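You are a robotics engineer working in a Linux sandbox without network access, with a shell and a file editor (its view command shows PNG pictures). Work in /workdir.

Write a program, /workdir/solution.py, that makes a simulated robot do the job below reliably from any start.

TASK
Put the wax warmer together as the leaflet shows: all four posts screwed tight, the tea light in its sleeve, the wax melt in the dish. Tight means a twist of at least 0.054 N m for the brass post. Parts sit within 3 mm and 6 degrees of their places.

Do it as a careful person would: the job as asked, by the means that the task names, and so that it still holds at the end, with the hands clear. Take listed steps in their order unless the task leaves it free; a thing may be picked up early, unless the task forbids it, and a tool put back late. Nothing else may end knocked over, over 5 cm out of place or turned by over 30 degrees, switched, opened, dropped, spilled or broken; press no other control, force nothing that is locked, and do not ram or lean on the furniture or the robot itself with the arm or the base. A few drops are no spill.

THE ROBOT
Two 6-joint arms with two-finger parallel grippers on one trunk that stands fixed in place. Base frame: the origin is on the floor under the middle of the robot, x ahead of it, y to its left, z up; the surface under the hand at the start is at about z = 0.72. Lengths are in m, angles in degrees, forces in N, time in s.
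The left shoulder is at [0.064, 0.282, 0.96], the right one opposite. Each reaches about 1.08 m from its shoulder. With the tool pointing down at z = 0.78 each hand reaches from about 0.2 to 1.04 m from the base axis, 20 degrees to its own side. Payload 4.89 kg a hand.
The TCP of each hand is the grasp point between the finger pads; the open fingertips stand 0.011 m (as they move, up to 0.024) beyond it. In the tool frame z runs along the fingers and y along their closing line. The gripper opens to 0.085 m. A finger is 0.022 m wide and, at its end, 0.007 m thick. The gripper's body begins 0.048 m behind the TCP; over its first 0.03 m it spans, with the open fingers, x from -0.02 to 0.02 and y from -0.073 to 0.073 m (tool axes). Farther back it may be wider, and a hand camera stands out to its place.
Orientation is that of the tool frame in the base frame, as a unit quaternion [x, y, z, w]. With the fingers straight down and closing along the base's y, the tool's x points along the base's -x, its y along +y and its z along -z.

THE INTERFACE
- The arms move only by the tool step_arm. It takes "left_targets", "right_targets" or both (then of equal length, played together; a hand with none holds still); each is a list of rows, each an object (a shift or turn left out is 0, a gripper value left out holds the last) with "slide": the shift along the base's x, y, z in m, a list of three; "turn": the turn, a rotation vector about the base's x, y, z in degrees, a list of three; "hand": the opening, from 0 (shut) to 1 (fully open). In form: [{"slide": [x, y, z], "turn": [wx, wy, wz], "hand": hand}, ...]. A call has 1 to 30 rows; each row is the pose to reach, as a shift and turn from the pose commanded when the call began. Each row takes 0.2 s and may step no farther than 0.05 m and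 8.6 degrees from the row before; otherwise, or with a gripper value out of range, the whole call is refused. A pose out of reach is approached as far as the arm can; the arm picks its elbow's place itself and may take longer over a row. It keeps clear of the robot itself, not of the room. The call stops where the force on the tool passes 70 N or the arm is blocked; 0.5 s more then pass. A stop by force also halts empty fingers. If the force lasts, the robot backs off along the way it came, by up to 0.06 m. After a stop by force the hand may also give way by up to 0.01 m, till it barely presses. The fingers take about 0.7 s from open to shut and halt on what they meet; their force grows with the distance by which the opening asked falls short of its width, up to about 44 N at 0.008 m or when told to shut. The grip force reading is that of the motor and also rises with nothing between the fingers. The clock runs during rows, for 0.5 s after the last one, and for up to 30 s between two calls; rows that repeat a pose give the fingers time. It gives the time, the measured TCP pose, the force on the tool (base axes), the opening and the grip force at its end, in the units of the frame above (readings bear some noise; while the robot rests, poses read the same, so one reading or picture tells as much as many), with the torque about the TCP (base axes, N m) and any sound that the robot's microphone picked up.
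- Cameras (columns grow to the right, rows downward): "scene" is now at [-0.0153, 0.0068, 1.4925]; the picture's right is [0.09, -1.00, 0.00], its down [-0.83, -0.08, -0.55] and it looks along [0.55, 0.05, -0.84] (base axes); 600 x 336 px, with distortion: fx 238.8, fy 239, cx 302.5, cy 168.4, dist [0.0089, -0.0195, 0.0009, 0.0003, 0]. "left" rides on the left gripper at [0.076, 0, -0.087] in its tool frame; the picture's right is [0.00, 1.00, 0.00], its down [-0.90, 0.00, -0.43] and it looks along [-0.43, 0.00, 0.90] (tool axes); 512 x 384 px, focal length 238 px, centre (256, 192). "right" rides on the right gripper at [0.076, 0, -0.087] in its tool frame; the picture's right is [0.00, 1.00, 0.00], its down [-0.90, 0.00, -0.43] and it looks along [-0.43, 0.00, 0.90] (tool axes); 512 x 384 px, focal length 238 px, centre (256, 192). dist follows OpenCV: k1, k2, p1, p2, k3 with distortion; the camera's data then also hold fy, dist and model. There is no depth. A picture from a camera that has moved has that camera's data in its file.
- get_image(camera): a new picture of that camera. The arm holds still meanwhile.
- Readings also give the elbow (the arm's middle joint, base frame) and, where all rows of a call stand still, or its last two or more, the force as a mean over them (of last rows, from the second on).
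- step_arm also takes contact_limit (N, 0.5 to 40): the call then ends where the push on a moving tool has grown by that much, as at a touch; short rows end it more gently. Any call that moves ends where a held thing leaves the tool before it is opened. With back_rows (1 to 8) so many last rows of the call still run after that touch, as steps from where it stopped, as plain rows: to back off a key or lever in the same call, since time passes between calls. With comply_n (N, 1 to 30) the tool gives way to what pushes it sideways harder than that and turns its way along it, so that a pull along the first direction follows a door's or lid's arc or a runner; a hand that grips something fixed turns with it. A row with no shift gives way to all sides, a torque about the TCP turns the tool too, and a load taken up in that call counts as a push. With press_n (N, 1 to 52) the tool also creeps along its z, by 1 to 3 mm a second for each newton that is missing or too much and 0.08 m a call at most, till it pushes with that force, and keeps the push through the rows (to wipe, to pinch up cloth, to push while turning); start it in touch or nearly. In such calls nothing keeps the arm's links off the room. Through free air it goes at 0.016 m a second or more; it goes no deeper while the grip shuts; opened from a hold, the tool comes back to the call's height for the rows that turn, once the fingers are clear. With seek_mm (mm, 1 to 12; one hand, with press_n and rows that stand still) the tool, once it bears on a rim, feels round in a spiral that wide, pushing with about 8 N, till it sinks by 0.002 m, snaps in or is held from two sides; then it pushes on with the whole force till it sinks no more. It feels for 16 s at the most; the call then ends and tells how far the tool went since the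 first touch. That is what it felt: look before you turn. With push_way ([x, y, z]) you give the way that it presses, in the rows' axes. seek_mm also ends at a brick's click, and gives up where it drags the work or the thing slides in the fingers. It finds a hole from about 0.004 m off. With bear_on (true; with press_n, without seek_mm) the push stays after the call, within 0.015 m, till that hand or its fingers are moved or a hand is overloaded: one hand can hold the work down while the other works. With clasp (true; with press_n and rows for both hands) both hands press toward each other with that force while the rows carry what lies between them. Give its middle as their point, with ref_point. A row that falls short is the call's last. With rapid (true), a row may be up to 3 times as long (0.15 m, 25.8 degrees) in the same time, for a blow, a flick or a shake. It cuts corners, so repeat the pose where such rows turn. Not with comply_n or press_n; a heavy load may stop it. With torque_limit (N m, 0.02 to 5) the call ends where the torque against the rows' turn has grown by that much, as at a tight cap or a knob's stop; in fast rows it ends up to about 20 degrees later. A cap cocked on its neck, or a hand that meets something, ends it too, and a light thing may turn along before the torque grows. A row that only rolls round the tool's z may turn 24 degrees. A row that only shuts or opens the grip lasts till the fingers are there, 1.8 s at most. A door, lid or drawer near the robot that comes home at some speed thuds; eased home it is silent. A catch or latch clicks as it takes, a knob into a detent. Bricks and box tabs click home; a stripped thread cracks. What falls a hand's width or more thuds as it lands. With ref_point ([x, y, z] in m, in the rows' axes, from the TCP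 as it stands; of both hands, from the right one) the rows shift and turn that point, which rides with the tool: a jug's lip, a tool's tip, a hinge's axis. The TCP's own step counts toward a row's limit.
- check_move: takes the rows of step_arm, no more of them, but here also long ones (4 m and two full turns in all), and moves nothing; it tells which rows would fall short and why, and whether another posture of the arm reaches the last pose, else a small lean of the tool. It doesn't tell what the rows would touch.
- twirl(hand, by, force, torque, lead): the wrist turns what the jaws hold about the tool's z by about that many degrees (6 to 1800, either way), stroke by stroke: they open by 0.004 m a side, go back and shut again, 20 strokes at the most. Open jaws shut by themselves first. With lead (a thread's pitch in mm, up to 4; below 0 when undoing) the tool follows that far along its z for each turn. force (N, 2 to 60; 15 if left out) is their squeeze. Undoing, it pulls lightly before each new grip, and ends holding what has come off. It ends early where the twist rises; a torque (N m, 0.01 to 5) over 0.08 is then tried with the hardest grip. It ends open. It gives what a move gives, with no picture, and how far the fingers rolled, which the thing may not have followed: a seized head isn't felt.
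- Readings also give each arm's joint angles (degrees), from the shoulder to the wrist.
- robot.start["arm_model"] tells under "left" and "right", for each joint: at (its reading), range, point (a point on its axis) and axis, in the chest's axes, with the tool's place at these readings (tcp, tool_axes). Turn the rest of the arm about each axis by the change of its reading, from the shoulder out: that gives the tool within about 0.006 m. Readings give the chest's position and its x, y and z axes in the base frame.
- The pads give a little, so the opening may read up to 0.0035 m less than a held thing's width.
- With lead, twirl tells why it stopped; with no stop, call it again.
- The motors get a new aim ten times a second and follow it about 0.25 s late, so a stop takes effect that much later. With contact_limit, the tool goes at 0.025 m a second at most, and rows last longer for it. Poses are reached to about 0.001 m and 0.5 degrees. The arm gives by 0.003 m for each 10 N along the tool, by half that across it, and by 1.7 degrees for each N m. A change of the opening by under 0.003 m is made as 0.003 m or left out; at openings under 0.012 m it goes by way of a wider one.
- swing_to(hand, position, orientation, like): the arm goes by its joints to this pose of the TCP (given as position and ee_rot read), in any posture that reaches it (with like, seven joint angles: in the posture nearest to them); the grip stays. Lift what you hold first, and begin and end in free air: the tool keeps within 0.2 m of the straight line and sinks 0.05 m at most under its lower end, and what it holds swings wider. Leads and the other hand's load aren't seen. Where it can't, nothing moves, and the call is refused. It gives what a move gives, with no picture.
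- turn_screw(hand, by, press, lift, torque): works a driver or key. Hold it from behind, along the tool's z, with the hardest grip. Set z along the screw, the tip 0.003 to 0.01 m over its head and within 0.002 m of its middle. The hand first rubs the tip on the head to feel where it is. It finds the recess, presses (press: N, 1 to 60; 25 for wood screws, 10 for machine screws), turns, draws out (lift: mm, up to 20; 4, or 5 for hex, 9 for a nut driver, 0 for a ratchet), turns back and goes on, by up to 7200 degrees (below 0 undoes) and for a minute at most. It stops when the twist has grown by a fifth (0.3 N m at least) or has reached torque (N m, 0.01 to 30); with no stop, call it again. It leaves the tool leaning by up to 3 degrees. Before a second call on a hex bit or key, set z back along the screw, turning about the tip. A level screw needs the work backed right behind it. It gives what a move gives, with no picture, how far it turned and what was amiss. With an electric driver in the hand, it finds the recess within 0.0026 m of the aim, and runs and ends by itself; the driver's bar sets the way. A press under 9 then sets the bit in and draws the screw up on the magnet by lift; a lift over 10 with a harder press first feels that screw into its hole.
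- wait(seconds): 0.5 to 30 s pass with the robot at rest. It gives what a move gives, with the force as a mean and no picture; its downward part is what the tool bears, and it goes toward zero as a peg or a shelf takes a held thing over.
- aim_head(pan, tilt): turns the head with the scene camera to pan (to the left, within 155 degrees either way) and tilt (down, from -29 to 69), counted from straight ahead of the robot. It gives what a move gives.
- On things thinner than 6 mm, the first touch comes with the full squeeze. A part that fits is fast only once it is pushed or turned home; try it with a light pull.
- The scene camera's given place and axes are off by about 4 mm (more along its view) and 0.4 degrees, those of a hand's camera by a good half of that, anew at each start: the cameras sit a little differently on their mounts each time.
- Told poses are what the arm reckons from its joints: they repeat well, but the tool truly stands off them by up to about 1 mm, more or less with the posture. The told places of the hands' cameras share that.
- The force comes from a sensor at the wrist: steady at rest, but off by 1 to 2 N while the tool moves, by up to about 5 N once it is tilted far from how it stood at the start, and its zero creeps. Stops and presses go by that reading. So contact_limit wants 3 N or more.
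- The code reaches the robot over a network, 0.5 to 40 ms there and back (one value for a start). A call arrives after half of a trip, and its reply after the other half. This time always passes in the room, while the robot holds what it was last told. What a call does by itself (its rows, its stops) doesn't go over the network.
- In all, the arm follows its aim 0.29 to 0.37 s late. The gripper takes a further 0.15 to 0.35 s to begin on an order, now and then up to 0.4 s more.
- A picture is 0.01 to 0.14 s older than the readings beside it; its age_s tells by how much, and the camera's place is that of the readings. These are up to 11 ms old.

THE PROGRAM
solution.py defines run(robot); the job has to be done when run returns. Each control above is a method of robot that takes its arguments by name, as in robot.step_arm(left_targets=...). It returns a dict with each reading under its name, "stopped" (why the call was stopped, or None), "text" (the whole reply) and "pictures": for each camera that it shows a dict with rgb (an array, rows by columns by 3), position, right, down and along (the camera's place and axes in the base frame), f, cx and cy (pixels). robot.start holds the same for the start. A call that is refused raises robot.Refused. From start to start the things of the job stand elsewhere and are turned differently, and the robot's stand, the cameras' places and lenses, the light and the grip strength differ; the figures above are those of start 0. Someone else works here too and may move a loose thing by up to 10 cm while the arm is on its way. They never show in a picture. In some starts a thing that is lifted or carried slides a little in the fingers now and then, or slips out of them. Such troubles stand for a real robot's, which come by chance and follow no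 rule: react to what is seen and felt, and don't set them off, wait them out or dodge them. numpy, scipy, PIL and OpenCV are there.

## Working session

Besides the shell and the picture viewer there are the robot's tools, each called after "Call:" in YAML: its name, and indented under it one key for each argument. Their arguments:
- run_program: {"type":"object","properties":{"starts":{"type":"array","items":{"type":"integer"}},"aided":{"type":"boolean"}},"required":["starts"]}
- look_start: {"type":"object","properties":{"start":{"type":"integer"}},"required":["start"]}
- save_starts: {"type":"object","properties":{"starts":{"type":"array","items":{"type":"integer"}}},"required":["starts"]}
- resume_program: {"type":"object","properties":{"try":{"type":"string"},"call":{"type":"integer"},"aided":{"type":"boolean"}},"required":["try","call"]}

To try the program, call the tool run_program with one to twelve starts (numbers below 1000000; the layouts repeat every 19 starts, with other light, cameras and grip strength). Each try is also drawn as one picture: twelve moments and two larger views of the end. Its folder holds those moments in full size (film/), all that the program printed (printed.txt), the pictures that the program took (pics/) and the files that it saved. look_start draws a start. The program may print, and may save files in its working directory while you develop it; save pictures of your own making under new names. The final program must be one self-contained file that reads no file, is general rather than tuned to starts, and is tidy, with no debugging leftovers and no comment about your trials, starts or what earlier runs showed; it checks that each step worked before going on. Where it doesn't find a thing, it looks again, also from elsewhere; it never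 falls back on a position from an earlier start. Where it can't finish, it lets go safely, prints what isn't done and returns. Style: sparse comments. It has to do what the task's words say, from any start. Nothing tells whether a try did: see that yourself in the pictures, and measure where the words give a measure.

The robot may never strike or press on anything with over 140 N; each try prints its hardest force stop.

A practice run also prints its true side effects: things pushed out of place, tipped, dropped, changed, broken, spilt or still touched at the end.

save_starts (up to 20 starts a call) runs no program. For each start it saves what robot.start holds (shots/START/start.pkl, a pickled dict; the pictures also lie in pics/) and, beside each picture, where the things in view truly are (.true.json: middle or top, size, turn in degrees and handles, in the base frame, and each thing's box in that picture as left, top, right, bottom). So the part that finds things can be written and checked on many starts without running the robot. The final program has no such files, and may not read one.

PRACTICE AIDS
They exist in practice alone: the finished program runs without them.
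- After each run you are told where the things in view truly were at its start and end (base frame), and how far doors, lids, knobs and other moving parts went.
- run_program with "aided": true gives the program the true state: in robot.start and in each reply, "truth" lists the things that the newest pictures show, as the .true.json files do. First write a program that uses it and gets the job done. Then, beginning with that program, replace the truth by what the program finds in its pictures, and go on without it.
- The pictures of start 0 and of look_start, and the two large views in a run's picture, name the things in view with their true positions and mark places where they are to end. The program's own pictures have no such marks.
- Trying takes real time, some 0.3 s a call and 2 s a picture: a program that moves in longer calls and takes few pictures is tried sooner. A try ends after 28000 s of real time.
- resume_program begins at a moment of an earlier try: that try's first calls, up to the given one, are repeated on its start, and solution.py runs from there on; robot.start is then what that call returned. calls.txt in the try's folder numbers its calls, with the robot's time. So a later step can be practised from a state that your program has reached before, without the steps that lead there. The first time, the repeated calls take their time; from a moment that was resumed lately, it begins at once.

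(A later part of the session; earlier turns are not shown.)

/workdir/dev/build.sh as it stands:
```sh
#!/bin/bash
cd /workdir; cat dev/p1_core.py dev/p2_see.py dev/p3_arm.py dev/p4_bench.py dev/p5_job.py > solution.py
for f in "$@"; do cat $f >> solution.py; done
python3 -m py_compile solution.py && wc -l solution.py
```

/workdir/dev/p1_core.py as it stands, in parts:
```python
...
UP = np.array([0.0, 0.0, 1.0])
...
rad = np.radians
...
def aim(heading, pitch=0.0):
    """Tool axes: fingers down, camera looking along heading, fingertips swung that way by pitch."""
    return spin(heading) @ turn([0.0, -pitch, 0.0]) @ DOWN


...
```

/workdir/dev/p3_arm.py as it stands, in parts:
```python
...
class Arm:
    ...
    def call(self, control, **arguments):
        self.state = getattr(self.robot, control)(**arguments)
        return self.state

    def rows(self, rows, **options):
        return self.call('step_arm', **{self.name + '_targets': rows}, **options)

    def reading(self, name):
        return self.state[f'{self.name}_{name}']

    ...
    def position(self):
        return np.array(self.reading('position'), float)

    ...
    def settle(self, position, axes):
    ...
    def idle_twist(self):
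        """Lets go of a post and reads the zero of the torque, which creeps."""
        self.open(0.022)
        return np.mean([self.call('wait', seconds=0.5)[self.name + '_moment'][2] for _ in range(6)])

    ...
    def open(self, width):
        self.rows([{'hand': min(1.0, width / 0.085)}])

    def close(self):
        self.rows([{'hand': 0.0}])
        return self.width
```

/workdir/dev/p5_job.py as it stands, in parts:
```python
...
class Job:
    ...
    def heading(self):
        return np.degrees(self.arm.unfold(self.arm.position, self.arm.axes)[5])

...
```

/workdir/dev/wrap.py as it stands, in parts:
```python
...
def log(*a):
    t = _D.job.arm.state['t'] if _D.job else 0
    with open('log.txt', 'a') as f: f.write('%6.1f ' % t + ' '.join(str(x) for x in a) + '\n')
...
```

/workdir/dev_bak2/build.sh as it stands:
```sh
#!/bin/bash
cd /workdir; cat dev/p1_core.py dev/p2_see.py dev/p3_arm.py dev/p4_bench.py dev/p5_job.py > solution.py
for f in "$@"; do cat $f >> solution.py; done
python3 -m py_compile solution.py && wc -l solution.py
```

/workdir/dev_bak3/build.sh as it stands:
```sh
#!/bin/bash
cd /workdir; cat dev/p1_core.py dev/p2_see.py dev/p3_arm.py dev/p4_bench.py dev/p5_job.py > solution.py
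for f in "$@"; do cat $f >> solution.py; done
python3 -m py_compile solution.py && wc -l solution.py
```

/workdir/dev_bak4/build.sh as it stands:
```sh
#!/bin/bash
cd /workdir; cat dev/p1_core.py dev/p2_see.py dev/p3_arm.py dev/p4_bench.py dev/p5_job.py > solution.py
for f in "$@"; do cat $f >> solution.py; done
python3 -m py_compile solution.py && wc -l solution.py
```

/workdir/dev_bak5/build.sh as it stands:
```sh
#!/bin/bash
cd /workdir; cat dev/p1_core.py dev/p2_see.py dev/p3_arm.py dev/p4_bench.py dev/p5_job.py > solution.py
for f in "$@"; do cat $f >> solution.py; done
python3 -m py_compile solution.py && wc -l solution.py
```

Call:
resume_program:
  try: "036_start20"
  call: 168
  aided: true

```text
start 20: the program ran to its end; ended at 673 s after 198 calls; force stops 0; side effects: none; picture: runs/039_start20/film.png
truly, at the start (base frame, m): warmer base middle [0.42, -0.085, 0.733], turned -175.0 degrees; tea light middle [0.561, 0.176, 0.728], turned -86.0 degrees; amber glass sleeve middle [0.485, 0.036, 0.743], turned -173.0 degrees; top ring middle [0.566, -0.082, 0.727], turned -180.0 degrees; melt dish middle [0.53, -0.289, 0.732], turned 72.0 degrees; wax melt middle [0.473, 0.122, 0.73], turned -96.0 degrees; brass post middle [0.64, 0.337, 0.769], turned -90.0 degrees; brass post middle [0.64, 0.289, 0.769], turned -90.0 degrees; brass post middle [0.64, 0.241, 0.769], turned -90.0 degrees; brass post middle [0.64, 0.193, 0.769], turned -90.0 degrees; lid middle [0.58, 0.703, 0.929], turned -90.0 degrees; pigment jar middle [0.58, 0.703, 0.884], turned -90.0 degrees; brown apron middle [0.33, 0.729, 0.74], its own corners [[0.311, 0.961, 0.435], [0.323, 0.495, 0.435], [0.349, 0.479, 0.494], [0.346, 0.985, 0.491]], 7%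 lying open; lid middle [0.58, 0.833, 0.929], turned -90.0 degrees; pigment jar middle [0.58, 0.833, 0.884], turned -90.0 degrees; address label middle [0.618, -0.415, 0.795], turned -90.0 degrees
truly, at the end (base frame, m): warmer base middle [0.421, -0.082, 0.733], turned -178.0 degrees; tea light middle [0.561, 0.176, 0.728], turned -86.0 degrees; amber glass sleeve middle [0.484, 0.035, 0.743], turned -173.0 degrees; top ring middle [0.566, -0.082, 0.727], turned -180.0 degrees; melt dish middle [0.53, -0.289, 0.732], turned 72.0 degrees; wax melt middle [0.473, 0.122, 0.73], turned -96.0 degrees; brass post middle [0.394, -0.112, 0.778], turned -94.0 degrees; brass post middle [0.449, -0.053, 0.778], turned -94.0 degrees; brass post middle [0.392, -0.055, 0.778], turned -128.0 degrees; brass post middle [0.45, -0.11, 0.778], turned -111.0 degrees; wax melt box middle [0.425, -0.335, 0.736], turned -88.0 degrees; cedar candle tin middle [0.51, -0.41, 0.741], turned -90.0 degrees; tea light box middle [0.41, -0.47, 0.738], turned -88.0 degrees
The wax warmer is assembled.
```

```bash
cd /workdir; cat runs/039_start20/log.txt | cut -c1-170 | grep -v "survey\|pic " | head -90
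```

```text
 323.7 TEXT taken
 337.8 make_out 3 views post s0.53 [533.3  73.7 772. ] tilt 90.1 err [-0.1  0.   0.9] true tilt 93 cpu 10
 337.8 TEXT every row is in reach
 337.8 best room 0.008 tool [ 6.  5. -6.] heading 41 
 337.8 best room 0.007 tool [ 6.  5. -6.] heading 41 
 337.8 plan_grasp post at [ 7.3  7.3 28.2] pitch -40 w 0.021 room 0.007 
 337.8 make_room False 
 337.8 best room 0.008 tool [ 6.  5. -6.] heading 41 
 337.8 best room 0.007 tool [ 6.  5. -6.] heading 41 
 337.8 plan_grasp post at [ 7.3  7.3 28.2] pitch -40 w 0.021 room 0.007 
 353.7 sight_again post s0.53 [533.3  73.7 772. ] tilt 90.1 err [-0.1  0.   0.9] true tilt 93 
 361.5 touch (False, array([-0.5, -0.2,  0.1]), [0.6, -1.8, -0.3], 0.0208) 
 366.5 close (0.0115, 38.9) 
 368.4 pick post 
 368.4 best room -0.004 tool [ 7. -3. -6.] heading -20 
 377.1 touch (True, array([ 0.2, -0. , 15.1]), [1.3, -1.3, -0.3], 0.0115) 
 380.2 set_down () 
 398.1 make_out 3 views post s0.74 [449.2 194.2 725.8] tilt 90.0 err [ 0.5 -0.3 -0.2] true tilt 90 
 398.1 best room 0.028 tool [ 6. -2. -8.] heading -20 
 398.1 plan_grasp post at [14.1 14.1 72.3] pitch -50 w 0.028 room 0.028 
 398.1 make_room False 
 398.1 best room 0.028 tool [ 6. -2. -8.] heading -20 
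 398.1 plan_grasp post at [14.1 14.1 72.3] pitch -50 w 0.028 room 0.028 
 403.9 sight_again post s0.74 [449.2 194.2 725.8] tilt 90.0 err [ 0.5 -0.3 -0.2] true tilt 90 
 411.7 touch (False, array([-0. ,  0.1,  0.1]), [0.9, -0.9, -0.7], 0.0285) 
 413.1 close (0.012, 38.9) 
 415.0 pick post 
 415.0 best room 0.036 tool [-5. -5. -6.] heading 45 
 420.7 sight base s0.75 [420.  -83.5 718.6] tilt 0.0 err [ 0.  -0.5 -1.4] true tilt 0 yaw 0 
 429.5 touch (False, array([ 0.7,  0.1, -0.2]), [1.8, 0.4, -0.8], 0.012) 
 436.6 touch (True, array([0.4, 0.6, 6.3]), [2.0, 0.7, 0.2], 0.012) 
 439.8 place 0 
 446.2 sight base s0.77 [420.4 -83.  718.6] tilt 0.0 err [-0.6  0.  -1.4] true tilt 0 yaw -0 
 453.2 touch (False, array([ 0.4,  0.3, -0.1]), [0.2, -0.2, 0.5], 0.03) 
 458.4 close (0.012, 38.8) 
 462.3    turn 14 -322.0 False h -131 M 0.03 z 0.8143 [-1.7, -0.5, 4.4]
 469.1 close (0.012, 38.4) 
 473.4    turn 14 -322.0 False h -131 M 0.02 z 0.8111 [-0.7, -1.2, 5.0]
 480.2 close (0.0115, 38.4) 
 485.0    turn 14 -322.0 False h -131 M 0.03 z 0.8082 [-0.9, -0.5, 5.1]
 491.6 close (0.012, 39.4) 
 495.5    turn 14 -322.0 False h -131 M 0.03 z 0.8054 [-0.5, -0.7, 3.6]
 502.0 close (0.012, 38.9) 
 505.4    turn 29 -319.0 True h 53 M -0.04 z 0.8039 [0.4, -0.9, 0.4]
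 514.2 close (0.012, 39.0) 
 515.2    turn 2 -3 False h 50 M 0.09 z 0.8039 [-1.9, -1.6, 10.0]
 516.3    turn 2 -3 False h 47 M 0.09 z 0.8039 [-1.5, -1.1, 7.2]
 517.3    turn 2 -3 False h 44 M 0.11 z 0.8039 [-2.0, -2.2, 10.0]
 518.4    turn 2 -3 False h 41 M 0.08 z 0.8039 [-1.7, -1.4, 7.6]
 519.4    turn 2 -3 False h 38 M 0.09 z 0.8039 [-1.3, -1.3, 7.2]
 520.5    turn 2 -3 False h 35 M 0.17 z 0.8039 [-0.6, -1.0, 7.3]
 521.5    turn 2 -3 False h 32 M 0.14 z 0.8037 [-1.0, -1.0, 7.6]
 529.0 PRINT Post 3 is tight: 0.102 N m. call 114
 531.7 best room 0.027 tool [ 4.  4. -9.] heading 45 
 531.7 plan_grasp post at [-5.7 -5.7 75.8] pitch 30 w 0.028 room 0.027 
 535.5 sight_again post s0.00 [640.3 337.1 722.3] tilt 0.0 err [ 0.3  0.1 -1.2] true tilt 0 
 543.4 touch (False, array([ 0.4,  0.1, -0.2]), [-0.2, -1.3, 0.1], 0.0295) 
 548.4 close (0.012, 38.7) 
 550.2 pick post 
 550.2 best room 0.030 tool [ 4.  3. -9.] heading 43 
 557.8 sight base s0.66 [421.8 -82.  718.9] tilt 0.0 err [ 0.8 -0.  -1.1] true tilt 0 yaw 0 
 566.3 touch (False, array([-0.1,  0.5,  0.3]), [-0.1, -1.2, -0.7], 0.012) 
 573.1 touch (True, array([0. , 0.2, 8.1]), [-0.1, -0.9, -1.1], 0.012) 
 577.2 stir [-0.5 -0.4 -3.6] [-2.5, -1.5, 3.3]
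 580.7 place 2 
 586.6 sight base s0.76 [421.2 -82.5 718.8] tilt 0.0 err [ 0.2 -0.5 -1.2] true tilt 0 yaw -0 
 593.5 touch (False, array([0.2, 0. , 0.3]), [0.0, -0.4, 0.4], 0.0295) 
 598.8 close (0.012, 38.7) 
 603.2    turn 14 -322.0 False h -135 M 0.04 z 0.8149 [-1.1, -1.0, 5.3]
 609.8 close (0.0115, 38.7) 
 614.1    turn 14 -322.0 False h -134 M 0.03 z 0.8121 [-0.9, -0.6, 5.4]
 620.7 close (0.012, 38.6) 
 624.6    turn 14 -322.0 False h -134 M 0.02 z 0.8099 [-1.2, -0.9, 5.1]
 631.2 close (0.012, 38.6) 
 635.1    turn 14 -322.0 False h -135 M 0.03 z 0.8077 [-0.7, -0.7, 2.4]
 641.4 close (0.012, 39.5) 
 644.9    turn 29 -319.0 True h 47 M -0.07 z 0.8058 [0.6, -0.8, 0.5]
 653.6 close (0.012, 38.9) 
 654.6    turn 2 -3 False h 44 M 0.09 z 0.8058 [-2.2, -2.0, 10.8]
 655.7    turn 2 -3 False h 41 M 0.12 z 0.8058 [-2.1, -1.6, 8.3]
 656.8    turn 2 -3 False h 38 M 0.11 z 0.8058 [-1.7, -1.7, 8.2]
 657.8    turn 2 -3 False h 35 M 0.12 z 0.8058 [-1.4, -1.3, 8.2]
 658.9    turn 2 -3 False h 33 M 0.14 z 0.8057 [-1.1, -1.2, 8.1]
 659.9    turn 2 -3 False h 30 M 0.13 z 0.8058 [-0.8, -1.0, 7.9]
 667.4 PRINT Post 4 is tight: 0.113 N m. call 194
 670.1 PRINT The wax warmer is assembled. call 196
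```

```bash
cd /workdir; dev/build.sh; awk '{ if (length($0) > 124) print FILENAME": "FNR": "length($0) }' solution.py
```

```text
1518 solution.py
solution.py: 600: 129
solution.py: 737: 127
solution.py: 755: 135
solution.py: 798: 125
solution.py: 807: 127
solution.py: 811: 137
solution.py: 1244: 130
solution.py: 1516: 126
```

Call:
run_program:
  starts: [100,101,102,103,104,105,106,107,108,109]

```text
start 100: the program ran to its end; ended at 958 s after 565 calls; force stops 0; side effects: none; picture: runs/040_start100/film.png
truly, at the start (base frame, m): warmer base middle [0.449, 0.075, 0.733], turned 104.0 degrees; tea light middle [0.472, 0.299, 0.728], turned -153.0 degrees; amber glass sleeve middle [0.422, 0.198, 0.743], turned -75.0 degrees; top ring middle [0.528, -0.252, 0.727], turned 174.0 degrees; melt dish middle [0.521, -0.061, 0.732], turned 162.0 degrees; wax melt middle [0.4, -0.143, 0.73], turned -102.0 degrees; brass post middle [0.64, 0.287, 0.769], turned -90.0 degrees; brass post middle [0.64, 0.239, 0.769], turned -90.0 degrees; brass post middle [0.64, 0.191, 0.769], turned -90.0 degrees; brass post middle [0.64, 0.143, 0.769], turned -90.0 degrees; wax warmer leaflet middle [0.793, -0.006, 0.848], turned -92.0 degrees; knobbed pot lid middle [0.53, 0.6, 1.286], turned -15.0 degrees; pigment jar middle [0.58, 0.653, 0.884], turned -90.0 degrees
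truly, at the end (base frame, m): warmer base middle [0.451, 0.076, 0.733], turned 103.0 degrees; tea light middle [0.451, 0.076, 0.748], turned 170.0 degrees; amber glass sleeve middle [0.45, 0.076, 0.763], turned -44.0 degrees; top ring middle [0.45, 0.075, 0.82], turned -167.0 degrees; melt dish middle [0.45, 0.075, 0.831], turned -176.0 degrees; wax melt middle [0.45, 0.075, 0.843], turned -109.0 degrees; brass post middle [0.417, 0.097, 0.778], turned -147.0 degrees; brass post middle [0.472, 0.11, 0.778], turned 173.0 degrees; brass post middle [0.429, 0.042, 0.778], turned -137.0 degrees; brass post middle [0.484, 0.055, 0.778], turned -111.0 degrees; wax warmer leaflet middle [0.793, -0.006, 0.848], turned -92.0 degrees
Post 1 is tight: 0.110 N m.
Post 2 is tight: 0.098 N m.
Post 3 is tight: 0.090 N m.
Post 4 is tight: 0.091 N m.
The tea light is in its place, 1.8 mm off.
The sleeve is in its place, 0.6 mm off.
The top ring is in its place, 0.5 mm off.
The dish is in its place, 0.3 mm off.
The wax melt is in its place, 0.5 mm off.
The wax warmer is assembled.

start 101: the program ran to its end; ended at 903 s after 518 calls; force stops 0; side effects: none; picture: runs/040_start101/film.png
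truly, at the start (base frame, m): warmer base middle [0.588, 0.067, 0.733], turned -41.0 degrees; tea light middle [0.511, 0.344, 0.728], turned 36.0 degrees; amber glass sleeve middle [0.502, 0.203, 0.743], turned -41.0 degrees; top ring middle [0.555, -0.139, 0.727], turned -84.0 degrees; melt dish middle [0.432, -0.009, 0.732], turned 163.0 degrees; wax melt middle [0.428, -0.111, 0.73], turned -50.0 degrees; brass post middle [0.64, 0.337, 0.769], turned -90.0 degrees; brass post middle [0.64, 0.289, 0.769], turned -90.0 degrees; brass post middle [0.64, 0.241, 0.769], turned -90.0 degrees; brass post middle [0.64, 0.193, 0.769], turned -90.0 degrees; wax warmer leaflet middle [0.797, 0.08, 0.848], turned -89.0 degrees; wax melt box middle [0.425, -0.335, 0.736], turned -88.0 degrees
truly, at the end (base frame, m): warmer base middle [0.589, 0.069, 0.733], turned -45.0 degrees; tea light middle [0.589, 0.069, 0.748], turned 31.0 degrees; amber glass sleeve middle [0.588, 0.069, 0.763], turned -29.0 degrees; top ring middle [0.589, 0.069, 0.82], turned -46.0 degrees; melt dish middle [0.589, 0.069, 0.831], turned 176.0 degrees; wax melt middle [0.589, 0.069, 0.843], turned -26.0 degrees; brass post middle [0.549, 0.069, 0.778], turned -130.0 degrees; brass post middle [0.589, 0.109, 0.778], turned -155.0 degrees; brass post middle [0.589, 0.029, 0.778], turned -115.0 degrees; brass post middle [0.629, 0.069, 0.778], turned -115.0 degrees; wax warmer leaflet middle [0.797, 0.08, 0.848], turned -89.0 degrees
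Post 1 is tight: 0.114 N m.
Post 2 is tight: 0.125 N m.
Post 3 is tight: 0.122 N m.
Post 4 is tight: 0.117 N m.
The tea light is in its place, 0.9 mm off.
Trouble: the sleeve is not where it seemed to be.
The sleeve is in its place, 0.6 mm off.
The top ring is in its place, 0.4 mm off.
The dish is in its place, 0.6 mm off.
The wax melt is in its place, 0.3 mm off.
The wax warmer is assembled.

start 102: the program ran to its end; ended at 1056 s after 599 calls; force stops 0; side effects: none; picture: runs/040_start102/film.png
truly, at the start (base frame, m): warmer base middle [0.563, 0.121, 0.733], turned -28.0 degrees; tea light middle [0.609, 0.265, 0.728], turned 42.0 degrees; amber glass sleeve middle [0.689, 0.177, 0.743], turned 117.0 degrees; top ring middle [0.703, -0.058, 0.727], turned -77.0 degrees; melt dish middle [0.585, -0.163, 0.732], turned -48.0 degrees; wax melt middle [0.682, -0.157, 0.73], turned 77.0 degrees; brass post middle [0.79, 0.287, 0.769], turned -90.0 degrees; brass post middle [0.79, 0.239, 0.769], turned -90.0 degrees; brass post middle [0.79, 0.191, 0.769], turned -90.0 degrees; brass post middle [0.79, 0.143, 0.769], turned -90.0 degrees; wax melt box middle [0.575, -0.385, 0.736], turned -88.0 degrees; brown apron middle [0.48, 0.679, 0.74], its own corners [[0.461, 0.911, 0.435], [0.474, 0.445, 0.435], [0.499, 0.429, 0.494], [0.496, 0.936, 0.491]], 7% lying open; wax warmer leaflet middle [0.936, -0.066, 0.848], turned -93.0 degrees; pigment jar middle [0.73, 0.653, 0.884], turned -90.0 degrees; cedar candle tin middle [0.66, -0.46, 0.741], turned -90.0 degrees
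truly, at the end (base frame, m): warmer base middle [0.564, 0.123, 0.733], turned -30.0 degrees; tea light middle [0.564, 0.123, 0.748], turned 86.0 degrees; amber glass sleeve middle [0.564, 0.123, 0.763], turned 103.0 degrees; top ring middle [0.564, 0.123, 0.82], turned -30.0 degrees; melt dish middle [0.564, 0.123, 0.831], turned -35.0 degrees; wax melt middle [0.564, 0.122, 0.843], turned 126.0 degrees; brass post middle [0.526, 0.112, 0.778], turned -104.0 degrees; brass post middle [0.554, 0.161, 0.778], turned -135.0 degrees; brass post middle [0.575, 0.084, 0.778], turned -99.0 degrees; brass post middle [0.603, 0.133, 0.778], turned -104.0 degrees
Post 1 is tight: 0.093 N m.
Post 2 is tight: 0.126 N m.
Post 3 is tight: 0.107 N m.
Post 4 is tight: 0.113 N m.
Trouble: the fingers did not close on the tea light.
The tea light is in its place, 1.1 mm off.
The sleeve is in its place, 0.6 mm off.
The top ring is in its place, 0.6 mm off.
Trouble: the dish has left the fingers.
The dish is in its place, 0.4 mm off.
The wax melt is in its place, 0.9 mm off.
The wax warmer is assembled.

start 103: the program ran to its end; ended at 1189 s after 658 calls; force stops 0; side effects: none; picture: runs/040_start103/film.png
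truly, at the start (base frame, m): warmer base middle [0.519, -0.181, 0.733], turned 149.0 degrees; tea light middle [0.5, 0.337, 0.728], turned -146.0 degrees; amber glass sleeve middle [0.677, -0.04, 0.743], turned -55.0 degrees; top ring middle [0.672, -0.185, 0.727], turned -91.0 degrees; melt dish middle [0.557, 0.067, 0.732], turned 94.0 degrees; wax melt middle [0.598, -0.072, 0.73], turned 91.0 degrees; brass post middle [0.69, 0.337, 0.769], turned -90.0 degrees; brass post middle [0.69, 0.289, 0.769], turned -90.0 degrees; brass post middle [0.69, 0.241, 0.769], turned -90.0 degrees; brass post middle [0.69, 0.193, 0.769], turned -90.0 degrees; wax melt box middle [0.475, -0.335, 0.736], turned -88.0 degrees; address label middle [0.668, -0.415, 0.795], turned -90.0 degrees; cedar candle tin middle [0.56, -0.41, 0.741], turned -90.0 degrees; label feeder middle [0.706, -0.415, 0.757], turned -90.0 degrees; tea light box middle [0.46, -0.47, 0.738], turned -88.0 degrees; wax warmer leaflet middle [0.846, 0.065, 0.848], turned -90.0 degrees
truly, at the end (base frame, m): warmer base middle [0.52, -0.179, 0.733], turned 147.0 degrees; tea light middle [0.521, -0.179, 0.748], turned -144.0 degrees; amber glass sleeve middle [0.521, -0.179, 0.763], turned -18.0 degrees; top ring middle [0.521, -0.179, 0.82], turned 57.0 degrees; melt dish middle [0.521, -0.18, 0.831], turned 121.0 degrees; wax melt middle [0.522, -0.18, 0.843], turned 53.0 degrees; brass post middle [0.481, -0.188, 0.778], turned -107.0 degrees; brass post middle [0.512, -0.14, 0.778], turned -143.0 degrees; brass post middle [0.529, -0.218, 0.778], turned -85.0 degrees; brass post middle [0.56, -0.171, 0.778], turned -114.0 degrees; wax melt box middle [0.475, -0.335, 0.736], turned -88.0 degrees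; cedar candle tin middle [0.56, -0.41, 0.741], turned -90.0 degrees; address label middle [0.668, -0.415, 0.795], turned -90.0 degrees; label feeder middle [0.706, -0.415, 0.757], turned -90.0 degrees; tea light box middle [0.46, -0.47, 0.738], turned -88.0 degrees; fig candle tin middle [0.56, -0.5, 0.741], turned -90.0 degrees
Post 1 is tight: 0.099 N m.
Trouble: stopped in row 30 (right hand): the held thing left the tool; the commanded pose is now the measured one.
Post 2 is tight: 0.100 N m.
Post 3 is tight: 0.127 N m.
Post 4 is tight: 0.093 N m.
The tea light is in its place, 1.1 mm off.
The sleeve is in its place, 0.5 mm off.
Trouble: the top ring does not go in.
The top ring is in its place, 0.8 mm off.
The dish is in its place, 0.4 mm off.
The wax melt is in its place, 0.8 mm off.
The wax warmer is assembled.

start 104: the program ran to its end; ended at 1040 s after 658 calls; force stops 0; side effects: none; picture: runs/040_start104/film.png
truly, at the start (base frame, m): warmer base middle [0.578, -0.019, 0.733], turned 13.0 degrees; tea light middle [0.399, 0.306, 0.728], turned 31.0 degrees; amber glass sleeve middle [0.561, 0.165, 0.743], turned 163.0 degrees; top ring middle [0.589, -0.184, 0.727], turned 8.0 degrees; melt dish middle [0.392, -0.117, 0.732], turned 81.0 degrees; wax melt middle [0.451, -0.009, 0.73], turned -17.0 degrees; brass post middle [0.64, 0.287, 0.769], turned -90.0 degrees; brass post middle [0.64, 0.239, 0.769], turned -90.0 degrees; brass post middle [0.64, 0.191, 0.769], turned -90.0 degrees; brass post middle [0.64, 0.143, 0.769], turned -90.0 degrees; wax warmer leaflet middle [0.784, -0.003, 0.848], turned -86.0 degrees; wax melt box middle [0.425, -0.385, 0.736], turned -88.0 degrees; knobbed pot lid middle [0.53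, 0.6, 1.286], turned -15.0 degrees; address label middle [0.618, -0.465, 0.795], turned -90.0 degrees
truly, at the end (base frame, m): warmer base middle [0.579, -0.017, 0.733], turned 11.0 degrees; tea light middle [0.578, -0.017, 0.748], turned -9.0 degrees; amber glass sleeve middle [0.578, -0.016, 0.763], turned 158.0 degrees; top ring middle [0.578, -0.017, 0.82], turned 10.0 degrees; melt dish middle [0.578, -0.017, 0.831], turned 66.0 degrees; wax melt middle [0.578, -0.017, 0.843], turned -41.0 degrees; brass post middle [0.545, 0.006, 0.778], turned -144.0 degrees; brass post middle [0.601, 0.016, 0.778], turned 171.0 degrees; brass post middle [0.556, -0.05, 0.778], turned -139.0 degrees; brass post middle [0.612, -0.039, 0.778], turned -114.0 degrees; wax warmer leaflet middle [0.784, -0.003, 0.848], turned -86.0 degrees
Post 1 is tight: 0.088 N m.
Post 2 is tight: 0.082 N m.
Post 3 is tight: 0.087 N m.
Post 4 is tight: 0.078 N m.
The tea light is in its place, 1.2 mm off.
The sleeve is in its place, 0.9 mm off.
The top ring is in its place, 0.3 mm off.
The dish is in its place, 0.3 mm off.
The wax melt is in its place, 0.3 mm off.
The wax warmer is assembled.

start 105: the program ran to its end; ended at 903 s after 534 calls; force stops 0; side effects: none; picture: runs/040_start105/film.png
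truly, at the start (base frame, m): warmer base middle [0.555, -0.08, 0.733], turned 156.0 degrees; tea light middle [0.515, 0.132, 0.728], turned 171.0 degrees; amber glass sleeve middle [0.508, 0.245, 0.743], turned 70.0 degrees; top ring middle [0.713, -0.084, 0.727], turned -3.0 degrees; melt dish middle [0.652, 0.06, 0.732], turned -76.0 degrees; wax melt middle [0.662, -0.253, 0.73], turned 26.0 degrees; brass post middle [0.74, 0.287, 0.769], turned -90.0 degrees; brass post middle [0.74, 0.239, 0.769], turned -90.0 degrees; brass post middle [0.74, 0.191, 0.769], turned -90.0 degrees; brass post middle [0.74, 0.143, 0.769], turned -90.0 degrees; wax melt box middle [0.525, -0.385, 0.736], turned -88.0 degrees; cedar candle tin middle [0.61, -0.46, 0.741], turned -90.0 degrees; knobbed pot lid middle [0.63, 0.6, 1.286], turned -15.0 degrees; address label middle [0.718, -0.465, 0.795], turned -90.0 degrees; lid middle [0.68, 0.653, 0.929], turned -90.0 degrees
truly, at the end (base frame, m): warmer base middle [0.557, -0.08, 0.733], turned 156.0 degrees; tea light middle [0.557, -0.08, 0.748], turned -173.0 degrees; amber glass sleeve middle [0.557, -0.081, 0.763], turned 106.0 degrees; top ring middle [0.557, -0.08, 0.82], turned -24.0 degrees; melt dish middle [0.557, -0.08, 0.831], turned -115.0 degrees; wax melt middle [0.558, -0.08, 0.843], turned -1.0 degrees; brass post middle [0.52, -0.094, 0.778], turned -122.0 degrees; brass post middle [0.543, -0.043, 0.778], turned -134.0 degrees; brass post middle [0.571, -0.118, 0.778], turned -94.0 degrees; brass post middle [0.595, -0.066, 0.778], turned -109.0 degrees; wax warmer leaflet middle [0.896, 0.015, 0.848], turned -90.0 degrees; wax melt box middle [0.525, -0.385, 0.736], turned -88.0 degrees
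Post 1 is tight: 0.112 N m.
Post 2 is tight: 0.098 N m.
Post 3 is tight: 0.101 N m.
Post 4 is tight: 0.092 N m.
The tea light is in its place, 1.8 mm off.
The sleeve is in its place, 0.6 mm off.
The top ring is in its place, 0.7 mm off.
The dish is in its place, 0.8 mm off.
The wax melt is in its place, 0.3 mm off.
The wax warmer is assembled.

start 106: the program ran to its end; ended at 923 s after 531 calls; force stops 0; side effects: none; picture: runs/040_start106/film.png
truly, at the start (base frame, m): warmer base middle [0.546, 0.136, 0.733], turned -110.0 degrees; tea light middle [0.713, 0.393, 0.728], turned -89.0 degrees; amber glass sleeve middle [0.515, 0.344, 0.743], turned -94.0 degrees; top ring middle [0.568, -0.02, 0.727], turned -86.0 degrees; melt dish middle [0.428, -0.147, 0.732], turned -114.0 degrees; wax melt middle [0.412, -0.06, 0.73], turned 147.0 degrees; brass post middle [0.64, 0.387, 0.769], turned -90.0 degrees; brass post middle [0.64, 0.339, 0.769], turned -90.0 degrees; brass post middle [0.64, 0.291, 0.769], turned -90.0 degrees; brass post middle [0.64, 0.243, 0.769], turned -90.0 degrees; wax warmer leaflet middle [0.792, 0.144, 0.848], turned -88.0 degrees; address label middle [0.618, -0.365, 0.795], turned -90.0 degrees; wax melt box middle [0.425, -0.285, 0.736], turned -88.0 degrees; label feeder middle [0.656, -0.365, 0.757], turned -90.0 degrees; cedar candle tin middle [0.51, -0.36, 0.741], turned -90.0 degrees; knobbed pot lid middle [0.53, 0.7, 1.286], turned -15.0 degrees
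truly, at the end (base frame, m): warmer base middle [0.546, 0.137, 0.733], turned -111.0 degrees; tea light middle [0.546, 0.137, 0.748], turned -92.0 degrees; amber glass sleeve middle [0.546, 0.137, 0.763], turned -55.0 degrees; top ring middle [0.546, 0.137, 0.82], turned -111.0 degrees; melt dish middle [0.546, 0.137, 0.831], turned -95.0 degrees; wax melt middle [0.546, 0.137, 0.843], turned -174.0 degrees; brass post middle [0.509, 0.121, 0.778], turned -106.0 degrees; brass post middle [0.53, 0.174, 0.778], turned -131.0 degrees; brass post middle [0.562, 0.101, 0.778], turned -111.0 degrees; brass post middle [0.582, 0.153, 0.778], turned -106.0 degrees; wax warmer leaflet middle [0.793, 0.14, 0.848], turned -88.0 degrees
Post 1 is tight: 0.096 N m.
Post 2 is tight: 0.093 N m.
Post 3 is tight: 0.115 N m.
Post 4 is tight: 0.110 N m.
The tea light is in its place, 0.9 mm off.
The sleeve is in its place, 0.7 mm off.
The top ring is in its place, 0.6 mm off.
The dish is in its place, 0.8 mm off.
The wax melt is in its place, 0.1 mm off.
The wax warmer is assembled.

start 107: the program ran to its end; ended at 899 s after 546 calls; force stops 0; side effects: none; picture: runs/040_start107/film.png
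truly, at the start (base frame, m): warmer base middle [0.541, 0.186, 0.733], turned 104.0 degrees; tea light middle [0.605, -0.002, 0.728], turned 127.0 degrees; amber glass sleeve middle [0.433, 0.305, 0.743], turned 11.0 degrees; top ring middle [0.556, -0.169, 0.727], turned -117.0 degrees; melt dish middle [0.474, -0.006, 0.732], turned 32.0 degrees; wax melt middle [0.372, -0.095, 0.73], turned 7.0 degrees; brass post middle [0.64, 0.387, 0.769], turned -90.0 degrees; brass post middle [0.64, 0.339, 0.769], turned -90.0 degrees; brass post middle [0.64, 0.291, 0.769], turned -90.0 degrees; brass post middle [0.64, 0.243, 0.769], turned -90.0 degrees; wax warmer leaflet middle [0.787, 0.052, 0.848], turned -94.0 degrees; address label middle [0.618, -0.365, 0.795], turned -90.0 degrees; wax melt box middle [0.425, -0.285, 0.736], turned -88.0 degrees; lid middle [0.58, 0.753, 0.929], turned -90.0 degrees; pigment jar middle [0.58, 0.753, 0.884], turned -90.0 degrees; cedar candle tin middle [0.51, -0.36, 0.741], turned -90.0 degrees
truly, at the end (base frame, m): warmer base middle [0.541, 0.187, 0.733], turned 100.0 degrees; tea light middle [0.541, 0.187, 0.748], turned 160.0 degrees; amber glass sleeve middle [0.541, 0.188, 0.763], turned -8.0 degrees; top ring middle [0.541, 0.187, 0.82], turned -80.0 degrees; melt dish middle [0.54, 0.187, 0.831], turned 12.0 degrees; wax melt middle [0.54, 0.188, 0.843], turned -7.0 degrees; brass post middle [0.564, 0.22, 0.778], turned -125.0 degrees; brass post middle [0.518, 0.154, 0.778], turned -110.0 degrees; brass post middle [0.508, 0.21, 0.778], turned -140.0 degrees; brass post middle [0.574, 0.164, 0.778], turned -115.0 degrees; wax warmer leaflet middle [0.787, 0.052, 0.848], turned -94.0 degrees
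Post 1 is tight: 0.089 N m.
Post 2 is tight: 0.123 N m.
Post 3 is tight: 0.105 N m.
Post 4 is tight: 0.093 N m.
The tea light is in its place, 0.7 mm off.
The sleeve is in its place, 0.6 mm off.
The top ring is in its place, 0.6 mm off.
The dish is in its place, 0.8 mm off.
The wax melt is in its place, 0.3 mm off.
The wax warmer is assembled.

start 108: the program ran to its end; ended at 857 s after 507 calls; force stops 0; side effects: none; picture: runs/040_start108/film.png
truly, at the start (base frame, m): warmer base middle [0.542, 0.106, 0.733], turned 93.0 degrees; tea light middle [0.475, -0.044, 0.728], turned -161.0 degrees; amber glass sleeve middle [0.57, 0.271, 0.743], turned -172.0 degrees; top ring middle [0.647, -0.04, 0.727], turned -91.0 degrees; melt dish middle [0.449, -0.194, 0.732], turned 89.0 degrees; wax melt middle [0.576, -0.18, 0.73], turned -81.0 degrees; brass post middle [0.69, 0.337, 0.769], turned -90.0 degrees; brass post middle [0.69, 0.289, 0.769], turned -90.0 degrees; brass post middle [0.69, 0.241, 0.769], turned -90.0 degrees; brass post middle [0.69, 0.193, 0.769], turned -90.0 degrees; wax warmer leaflet middle [0.844, 0.044, 0.848], turned -88.0 degrees; address label middle [0.668, -0.415, 0.795], turned -90.0 degrees; wax melt box middle [0.475, -0.335, 0.736], turned -88.0 degrees; label feeder middle [0.706, -0.415, 0.757], turned -90.0 degrees; cedar candle tin middle [0.56, -0.41, 0.741], turned -90.0 degrees; pigment jar middle [0.63, 0.703, 0.884], turned -90.0 degrees
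truly, at the end (base frame, m): warmer base middle [0.543, 0.109, 0.733], turned 91.0 degrees; tea light middle [0.542, 0.109, 0.748], turned 175.0 degrees; amber glass sleeve middle [0.543, 0.109, 0.763], turned 159.0 degrees; top ring middle [0.543, 0.109, 0.82], turned -89.0 degrees; melt dish middle [0.543, 0.109, 0.831], turned 80.0 degrees; wax melt middle [0.543, 0.109, 0.843], turned -90.0 degrees; brass post middle [0.571, 0.137, 0.778], turned 111.0 degrees; brass post middle [0.515, 0.08, 0.778], turned -110.0 degrees; brass post middle [0.514, 0.136, 0.778], turned -129.0 degrees; brass post middle [0.572, 0.081, 0.778], turned -114.0 degrees; wax warmer leaflet middle [0.844, 0.044, 0.848], turned -88.0 degrees
Post 1 is tight: 0.087 N m.
Post 2 is tight: 0.087 N m.
Post 3 is tight: 0.101 N m.
Post 4 is tight: 0.087 N m.
The tea light is in its place, 1.2 mm off.
The sleeve is in its place, 0.4 mm off.
The top ring is in its place, 0.8 mm off.
The dish is in its place, 0.3 mm off.
The wax melt is in its place, 0.2 mm off.
The wax warmer is assembled.

start 109: the program ran to its end; ended at 1119 s after 854 calls; force stops 0; side effects: none; picture: runs/040_start109/film.png
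truly, at the start (base frame, m): warmer base middle [0.398, 0.077, 0.733], turned -70.0 degrees; tea light middle [0.676, 0.255, 0.728], turned -127.0 degrees; amber glass sleeve middle [0.48, 0.231, 0.743], turned 174.0 degrees; top ring middle [0.441, -0.257, 0.727], turned -162.0 degrees; melt dish middle [0.54, -0.141, 0.732], turned 170.0 degrees; wax melt middle [0.411, -0.148, 0.73], turned -49.0 degrees; brass post middle [0.59, 0.287, 0.769], turned -90.0 degrees; brass post middle [0.59, 0.239, 0.769], turned -90.0 degrees; brass post middle [0.59, 0.191, 0.769], turned -90.0 degrees; brass post middle [0.59, 0.143, 0.769], turned -90.0 degrees; wax warmer leaflet middle [0.731, -0.022, 0.848], turned -95.0 degrees; address label middle [0.568, -0.465, 0.795], turned -90.0 degrees; label feeder middle [0.606, -0.465, 0.757], turned -90.0 degrees; knobbed pot lid middle [0.48, 0.6, 1.286], turned -15.0 degrees; lid middle [0.53, 0.653, 0.929], turned -90.0 degrees; pigment jar middle [0.53, 0.653, 0.884], turned -90.0 degrees
truly, at the end (base frame, m): warmer base middle [0.404, 0.081, 0.733], turned -69.0 degrees; tea light middle [0.676, 0.255, 0.728], turned -127.0 degrees; amber glass sleeve middle [0.48, 0.231, 0.743], turned 174.0 degrees; top ring middle [0.441, -0.257, 0.727], turned -162.0 degrees; melt dish middle [0.54, -0.141, 0.732], turned 170.0 degrees; wax melt middle [0.411, -0.148, 0.73], turned -49.0 degrees; brass post middle [0.59, 0.287, 0.769], turned -90.0 degrees; brass post middle [0.59, 0.239, 0.769], turned -90.0 degrees; brass post middle [0.59, 0.191, 0.769], turned -90.0 degrees; brass post middle [0.44, 0.065, 0.778], turned -104.0 degrees; wax warmer leaflet middle [0.731, -0.022, 0.848], turned -95.0 degrees
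Trouble: the post does not come tight.
Trouble: the post does not come tight.
Trouble: the post does not come tight.
Trouble: the post does not come tight.
Trouble: the post does not come tight.
Trouble: the post does not come tight.
Trouble: the post does not come tight.
Gave up (too many tries). Not done: 4 of the posts, tea light, sleeve, top ring, dish, wax melt.
```

```bash
cd /workdir; ls runs/040_start109 runs/040_start109/pics | head -40; sed -n '25,130p' runs/040_start109/calls.txt | cut -c1-200
```

```text
runs/040_start109:
calls.txt
film
film.png
pics
printed.txt
solution.py

runs/040_start109/pics:
000_left.json
000_left.png
000_right.json
000_right.png
000_scene.json
000_scene.png
003_right.json
003_right.png
007_right.json
007_right.png
010_right.json
010_right.png
013_right.json
013_right.png
016_right.json
016_right.png
019_right.json
019_right.png
023_right.json
023_right.png
039_right.json
039_right.png
058_right.json
058_right.png
195_right.json
195_right.png
199_right.json
199_right.png
201_right.json
201_right.png
203_right.json
25 58.8 s step_arm
26 60.1 s step_arm
27 62.0 s step_arm
28 62.0 s check_move
29 64.8 s step_arm
30 64.8 s get_image
31 66.4 s step_arm
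32 67.7 s step_arm
33 69.0 s step_arm
34 70.3 s step_arm
35 71.3 s wait
36 73.4 s step_arm
37 74.7 s step_arm
38 76.0 s step_arm
39 77.3 s step_arm
40 80.3 s step_arm
41 84.4 s step_arm
42 86.2 s step_arm
43 88.1 s step_arm
44 93.2 s step_arm
45 93.2 s get_image
46 94.7 s step_arm
47 96.0 s step_arm
48 97.3 s step_arm
49 100.2 s step_arm
50 101.6 s step_arm
51 102.9 s step_arm
52 104.4 s step_arm
53 108.3 s step_arm
54 110.0 s step_arm
55 113.7 s step_arm
56 115.0 s step_arm
57 119.0 s step_arm
58 120.7 s step_arm
59 124.6 s step_arm
60 125.9 s step_arm
61 129.8 s step_arm
62 131.5 s step_arm
63 135.2 s step_arm
64 136.5 s step_arm
65 140.5 s step_arm
66 142.4 s step_arm
67 146.3 s step_arm
68 147.6 s step_arm
69 151.3 s step_arm
70 152.7 s step_arm
71 153.7 s wait
72 154.7 s wait
73 155.8 s wait
74 156.8 s wait
75 157.8 s wait
76 158.8 s wait
77 160.6 s step_arm
78 161.7 s step_arm
79 162.8 s step_arm
80 163.9 s step_arm
81 165.0 s step_arm
82 166.1 s step_arm
83 167.2 s step_arm
84 168.3 s step_arm
85 169.4 s step_arm
86 170.9 s step_arm
87 171.9 s wait
88 173.0 s wait
89 174.0 s wait
90 175.0 s wait
91 176.1 s wait
92 177.1 s wait
93 178.0 s step_arm
94 179.0 s wait
95 180.1 s wait
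96 181.1 s wait
97 182.1 s wait
98 183.2 s wait
99 184.2 s wait
100 185.7 s step_arm
101 186.8 s step_arm
102 187.9 s step_arm
103 189.0 s step_arm
104 190.1 s step_arm
105 191.2 s step_arm
106 192.3 s step_arm
107 193.4 s step_arm
108 194.5 s step_arm
109 195.8 s step_arm
110 196.9 s wait
111 197.9 s wait
112 198.9 s wait
113 200.0 s wait
114 201.0 s wait
115 202.1 s wait
116 202.9 s step_arm
117 204.0 s wait
118 205.0 s wait
119 206.1 s wait
120 207.1 s wait
121 208.1 s wait
122 209.2 s wait
123 210.5 s step_arm
124 211.6 s step_arm
125 212.7 s step_arm
126 213.8 s step_arm
127 214.9 s step_arm
128 216.0 s step_arm
129 217.1 s step_arm
130 218.2 s step_arm
```

View /workdir/runs/040_start109/film.png

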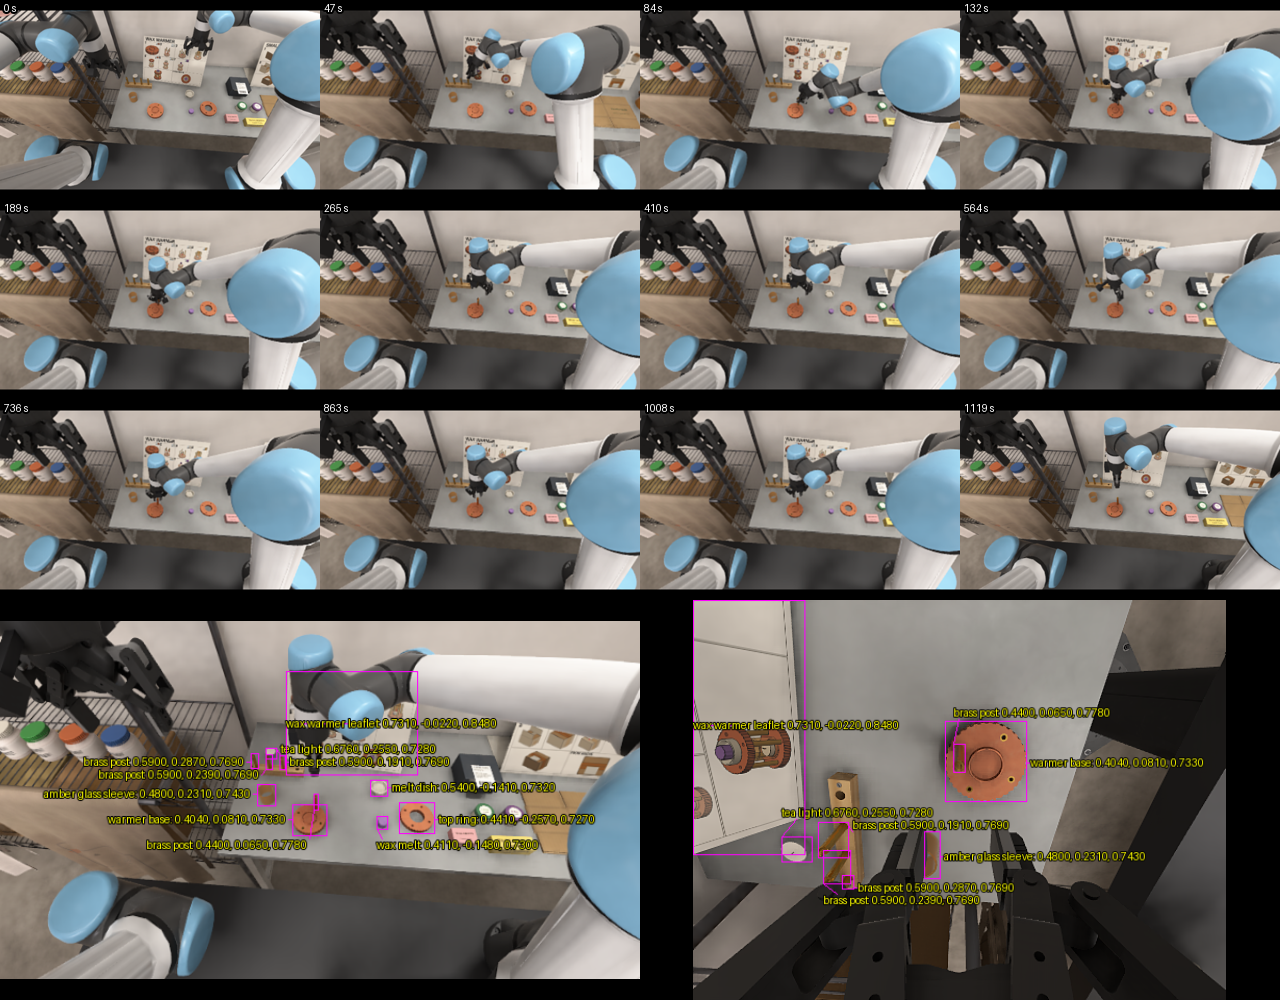

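```bash
cd /workdir; cat > /tmp/exp.py <<'EOF'

def _th(s, first, last, press):
    arm = s.arm; home = arm.position
    def one(tag, press, step=3, n=9, dz=0.0, lean=None):
        arm.open(0.022); back = first - s.heading()
        arm.rows([{'turn': [0, 0, a]} for a in [*np.linspace(0, back, int(abs(back) / 23) + 2)[1:], back]]); arm.settle(home + dz * UP, aim(rad(first)))
        z0 = arm.idle_twist(); arm.close(); g = arm.reading('finger_force'); M = []; F = []
        for k in range(n):
            o = dict(press_n=press, bear_on=True) if press else {}
            arm.rows([{'turn': [0, 0, -step]}] * 2, **o); M.append(arm.reading('moment')[2]); F.append(arm.reading('ft_force'))
        zz = arm.position[2]; g2 = arm.reading('finger_force'); z1 = arm.idle_twist(); z = (z0 + z1) / 2
        log('EXP', tag, press, 'zero %.3f %.3f' % (z0, z1), np.round((np.array(M) - z) * 1000), 'mean %.3f' % (np.mean(M[2:]) - z), np.mean(F[2:], 0), 'z %.4f' % zz, 'grip', g, g2)
    for p in (8, 4, 0, 2, 6): one('plain', p)
    one('fast', 4, step=12, n=6)
    one('deep', 4, dz=-0.015)
    one('deep', 0, dz=-0.015)
    arm.settle(home, arm.axes)
    r = arm.call('twirl', hand='right', by=60, force=60, torque=0.1); log('EXP twirl', r['text'].replace('\n', ' | '))
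    raise RuntimeError('end')
Job.twist_home = _th
EOF
dev/build.sh dev/wrap.py /tmp/exp.py
```

```text
1623 solution.py
```

Call:
run_program:
  starts: [109]
  aided: true

```text
start 109: the program ran to its end; ended at 414 s after 296 calls; force stops 0; side effects: none; picture: runs/041_start109/film.png
truly, at the start (base frame, m): warmer base middle [0.398, 0.077, 0.733], turned -70.0 degrees; tea light middle [0.676, 0.255, 0.728], turned -127.0 degrees; amber glass sleeve middle [0.48, 0.231, 0.743], turned 174.0 degrees; top ring middle [0.441, -0.257, 0.727], turned -162.0 degrees; melt dish middle [0.54, -0.141, 0.732], turned 170.0 degrees; wax melt middle [0.411, -0.148, 0.73], turned -49.0 degrees; brass post middle [0.59, 0.287, 0.769], turned -90.0 degrees; brass post middle [0.59, 0.239, 0.769], turned -90.0 degrees; brass post middle [0.59, 0.191, 0.769], turned -90.0 degrees; brass post middle [0.59, 0.143, 0.769], turned -90.0 degrees; wax warmer leaflet middle [0.731, -0.022, 0.848], turned -95.0 degrees; address label middle [0.568, -0.465, 0.795], turned -90.0 degrees; label feeder middle [0.606, -0.465, 0.757], turned -90.0 degrees; knobbed pot lid middle [0.48, 0.6, 1.286], turned -15.0 degrees; lid middle [0.53, 0.653, 0.929], turned -90.0 degrees; pigment jar middle [0.53, 0.653, 0.884], turned -90.0 degrees
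truly, at the end (base frame, m): warmer base middle [0.397, 0.08, 0.733], turned -74.0 degrees; tea light middle [0.676, 0.255, 0.728], turned -127.0 degrees; amber glass sleeve middle [0.48, 0.231, 0.743], turned 174.0 degrees; top ring middle [0.441, -0.257, 0.727], turned -162.0 degrees; melt dish middle [0.54, -0.141, 0.732], turned 170.0 degrees; wax melt middle [0.411, -0.148, 0.73], turned -49.0 degrees; brass post middle [0.59, 0.287, 0.769], turned -90.0 degrees; brass post middle [0.59, 0.239, 0.769], turned -90.0 degrees; brass post middle [0.59, 0.191, 0.769], turned -90.0 degrees; brass post middle [0.433, 0.061, 0.778], turned -109.0 degrees; wax warmer leaflet middle [0.731, -0.022, 0.848], turned -95.0 degrees
grees([first, last]))
  File "solution.py", line 1411, in screw
    twist = self.twist_home(first, last, press)
  File "solution.py", line 1622, in _th
    raise RuntimeError('end')
RuntimeError: end
```

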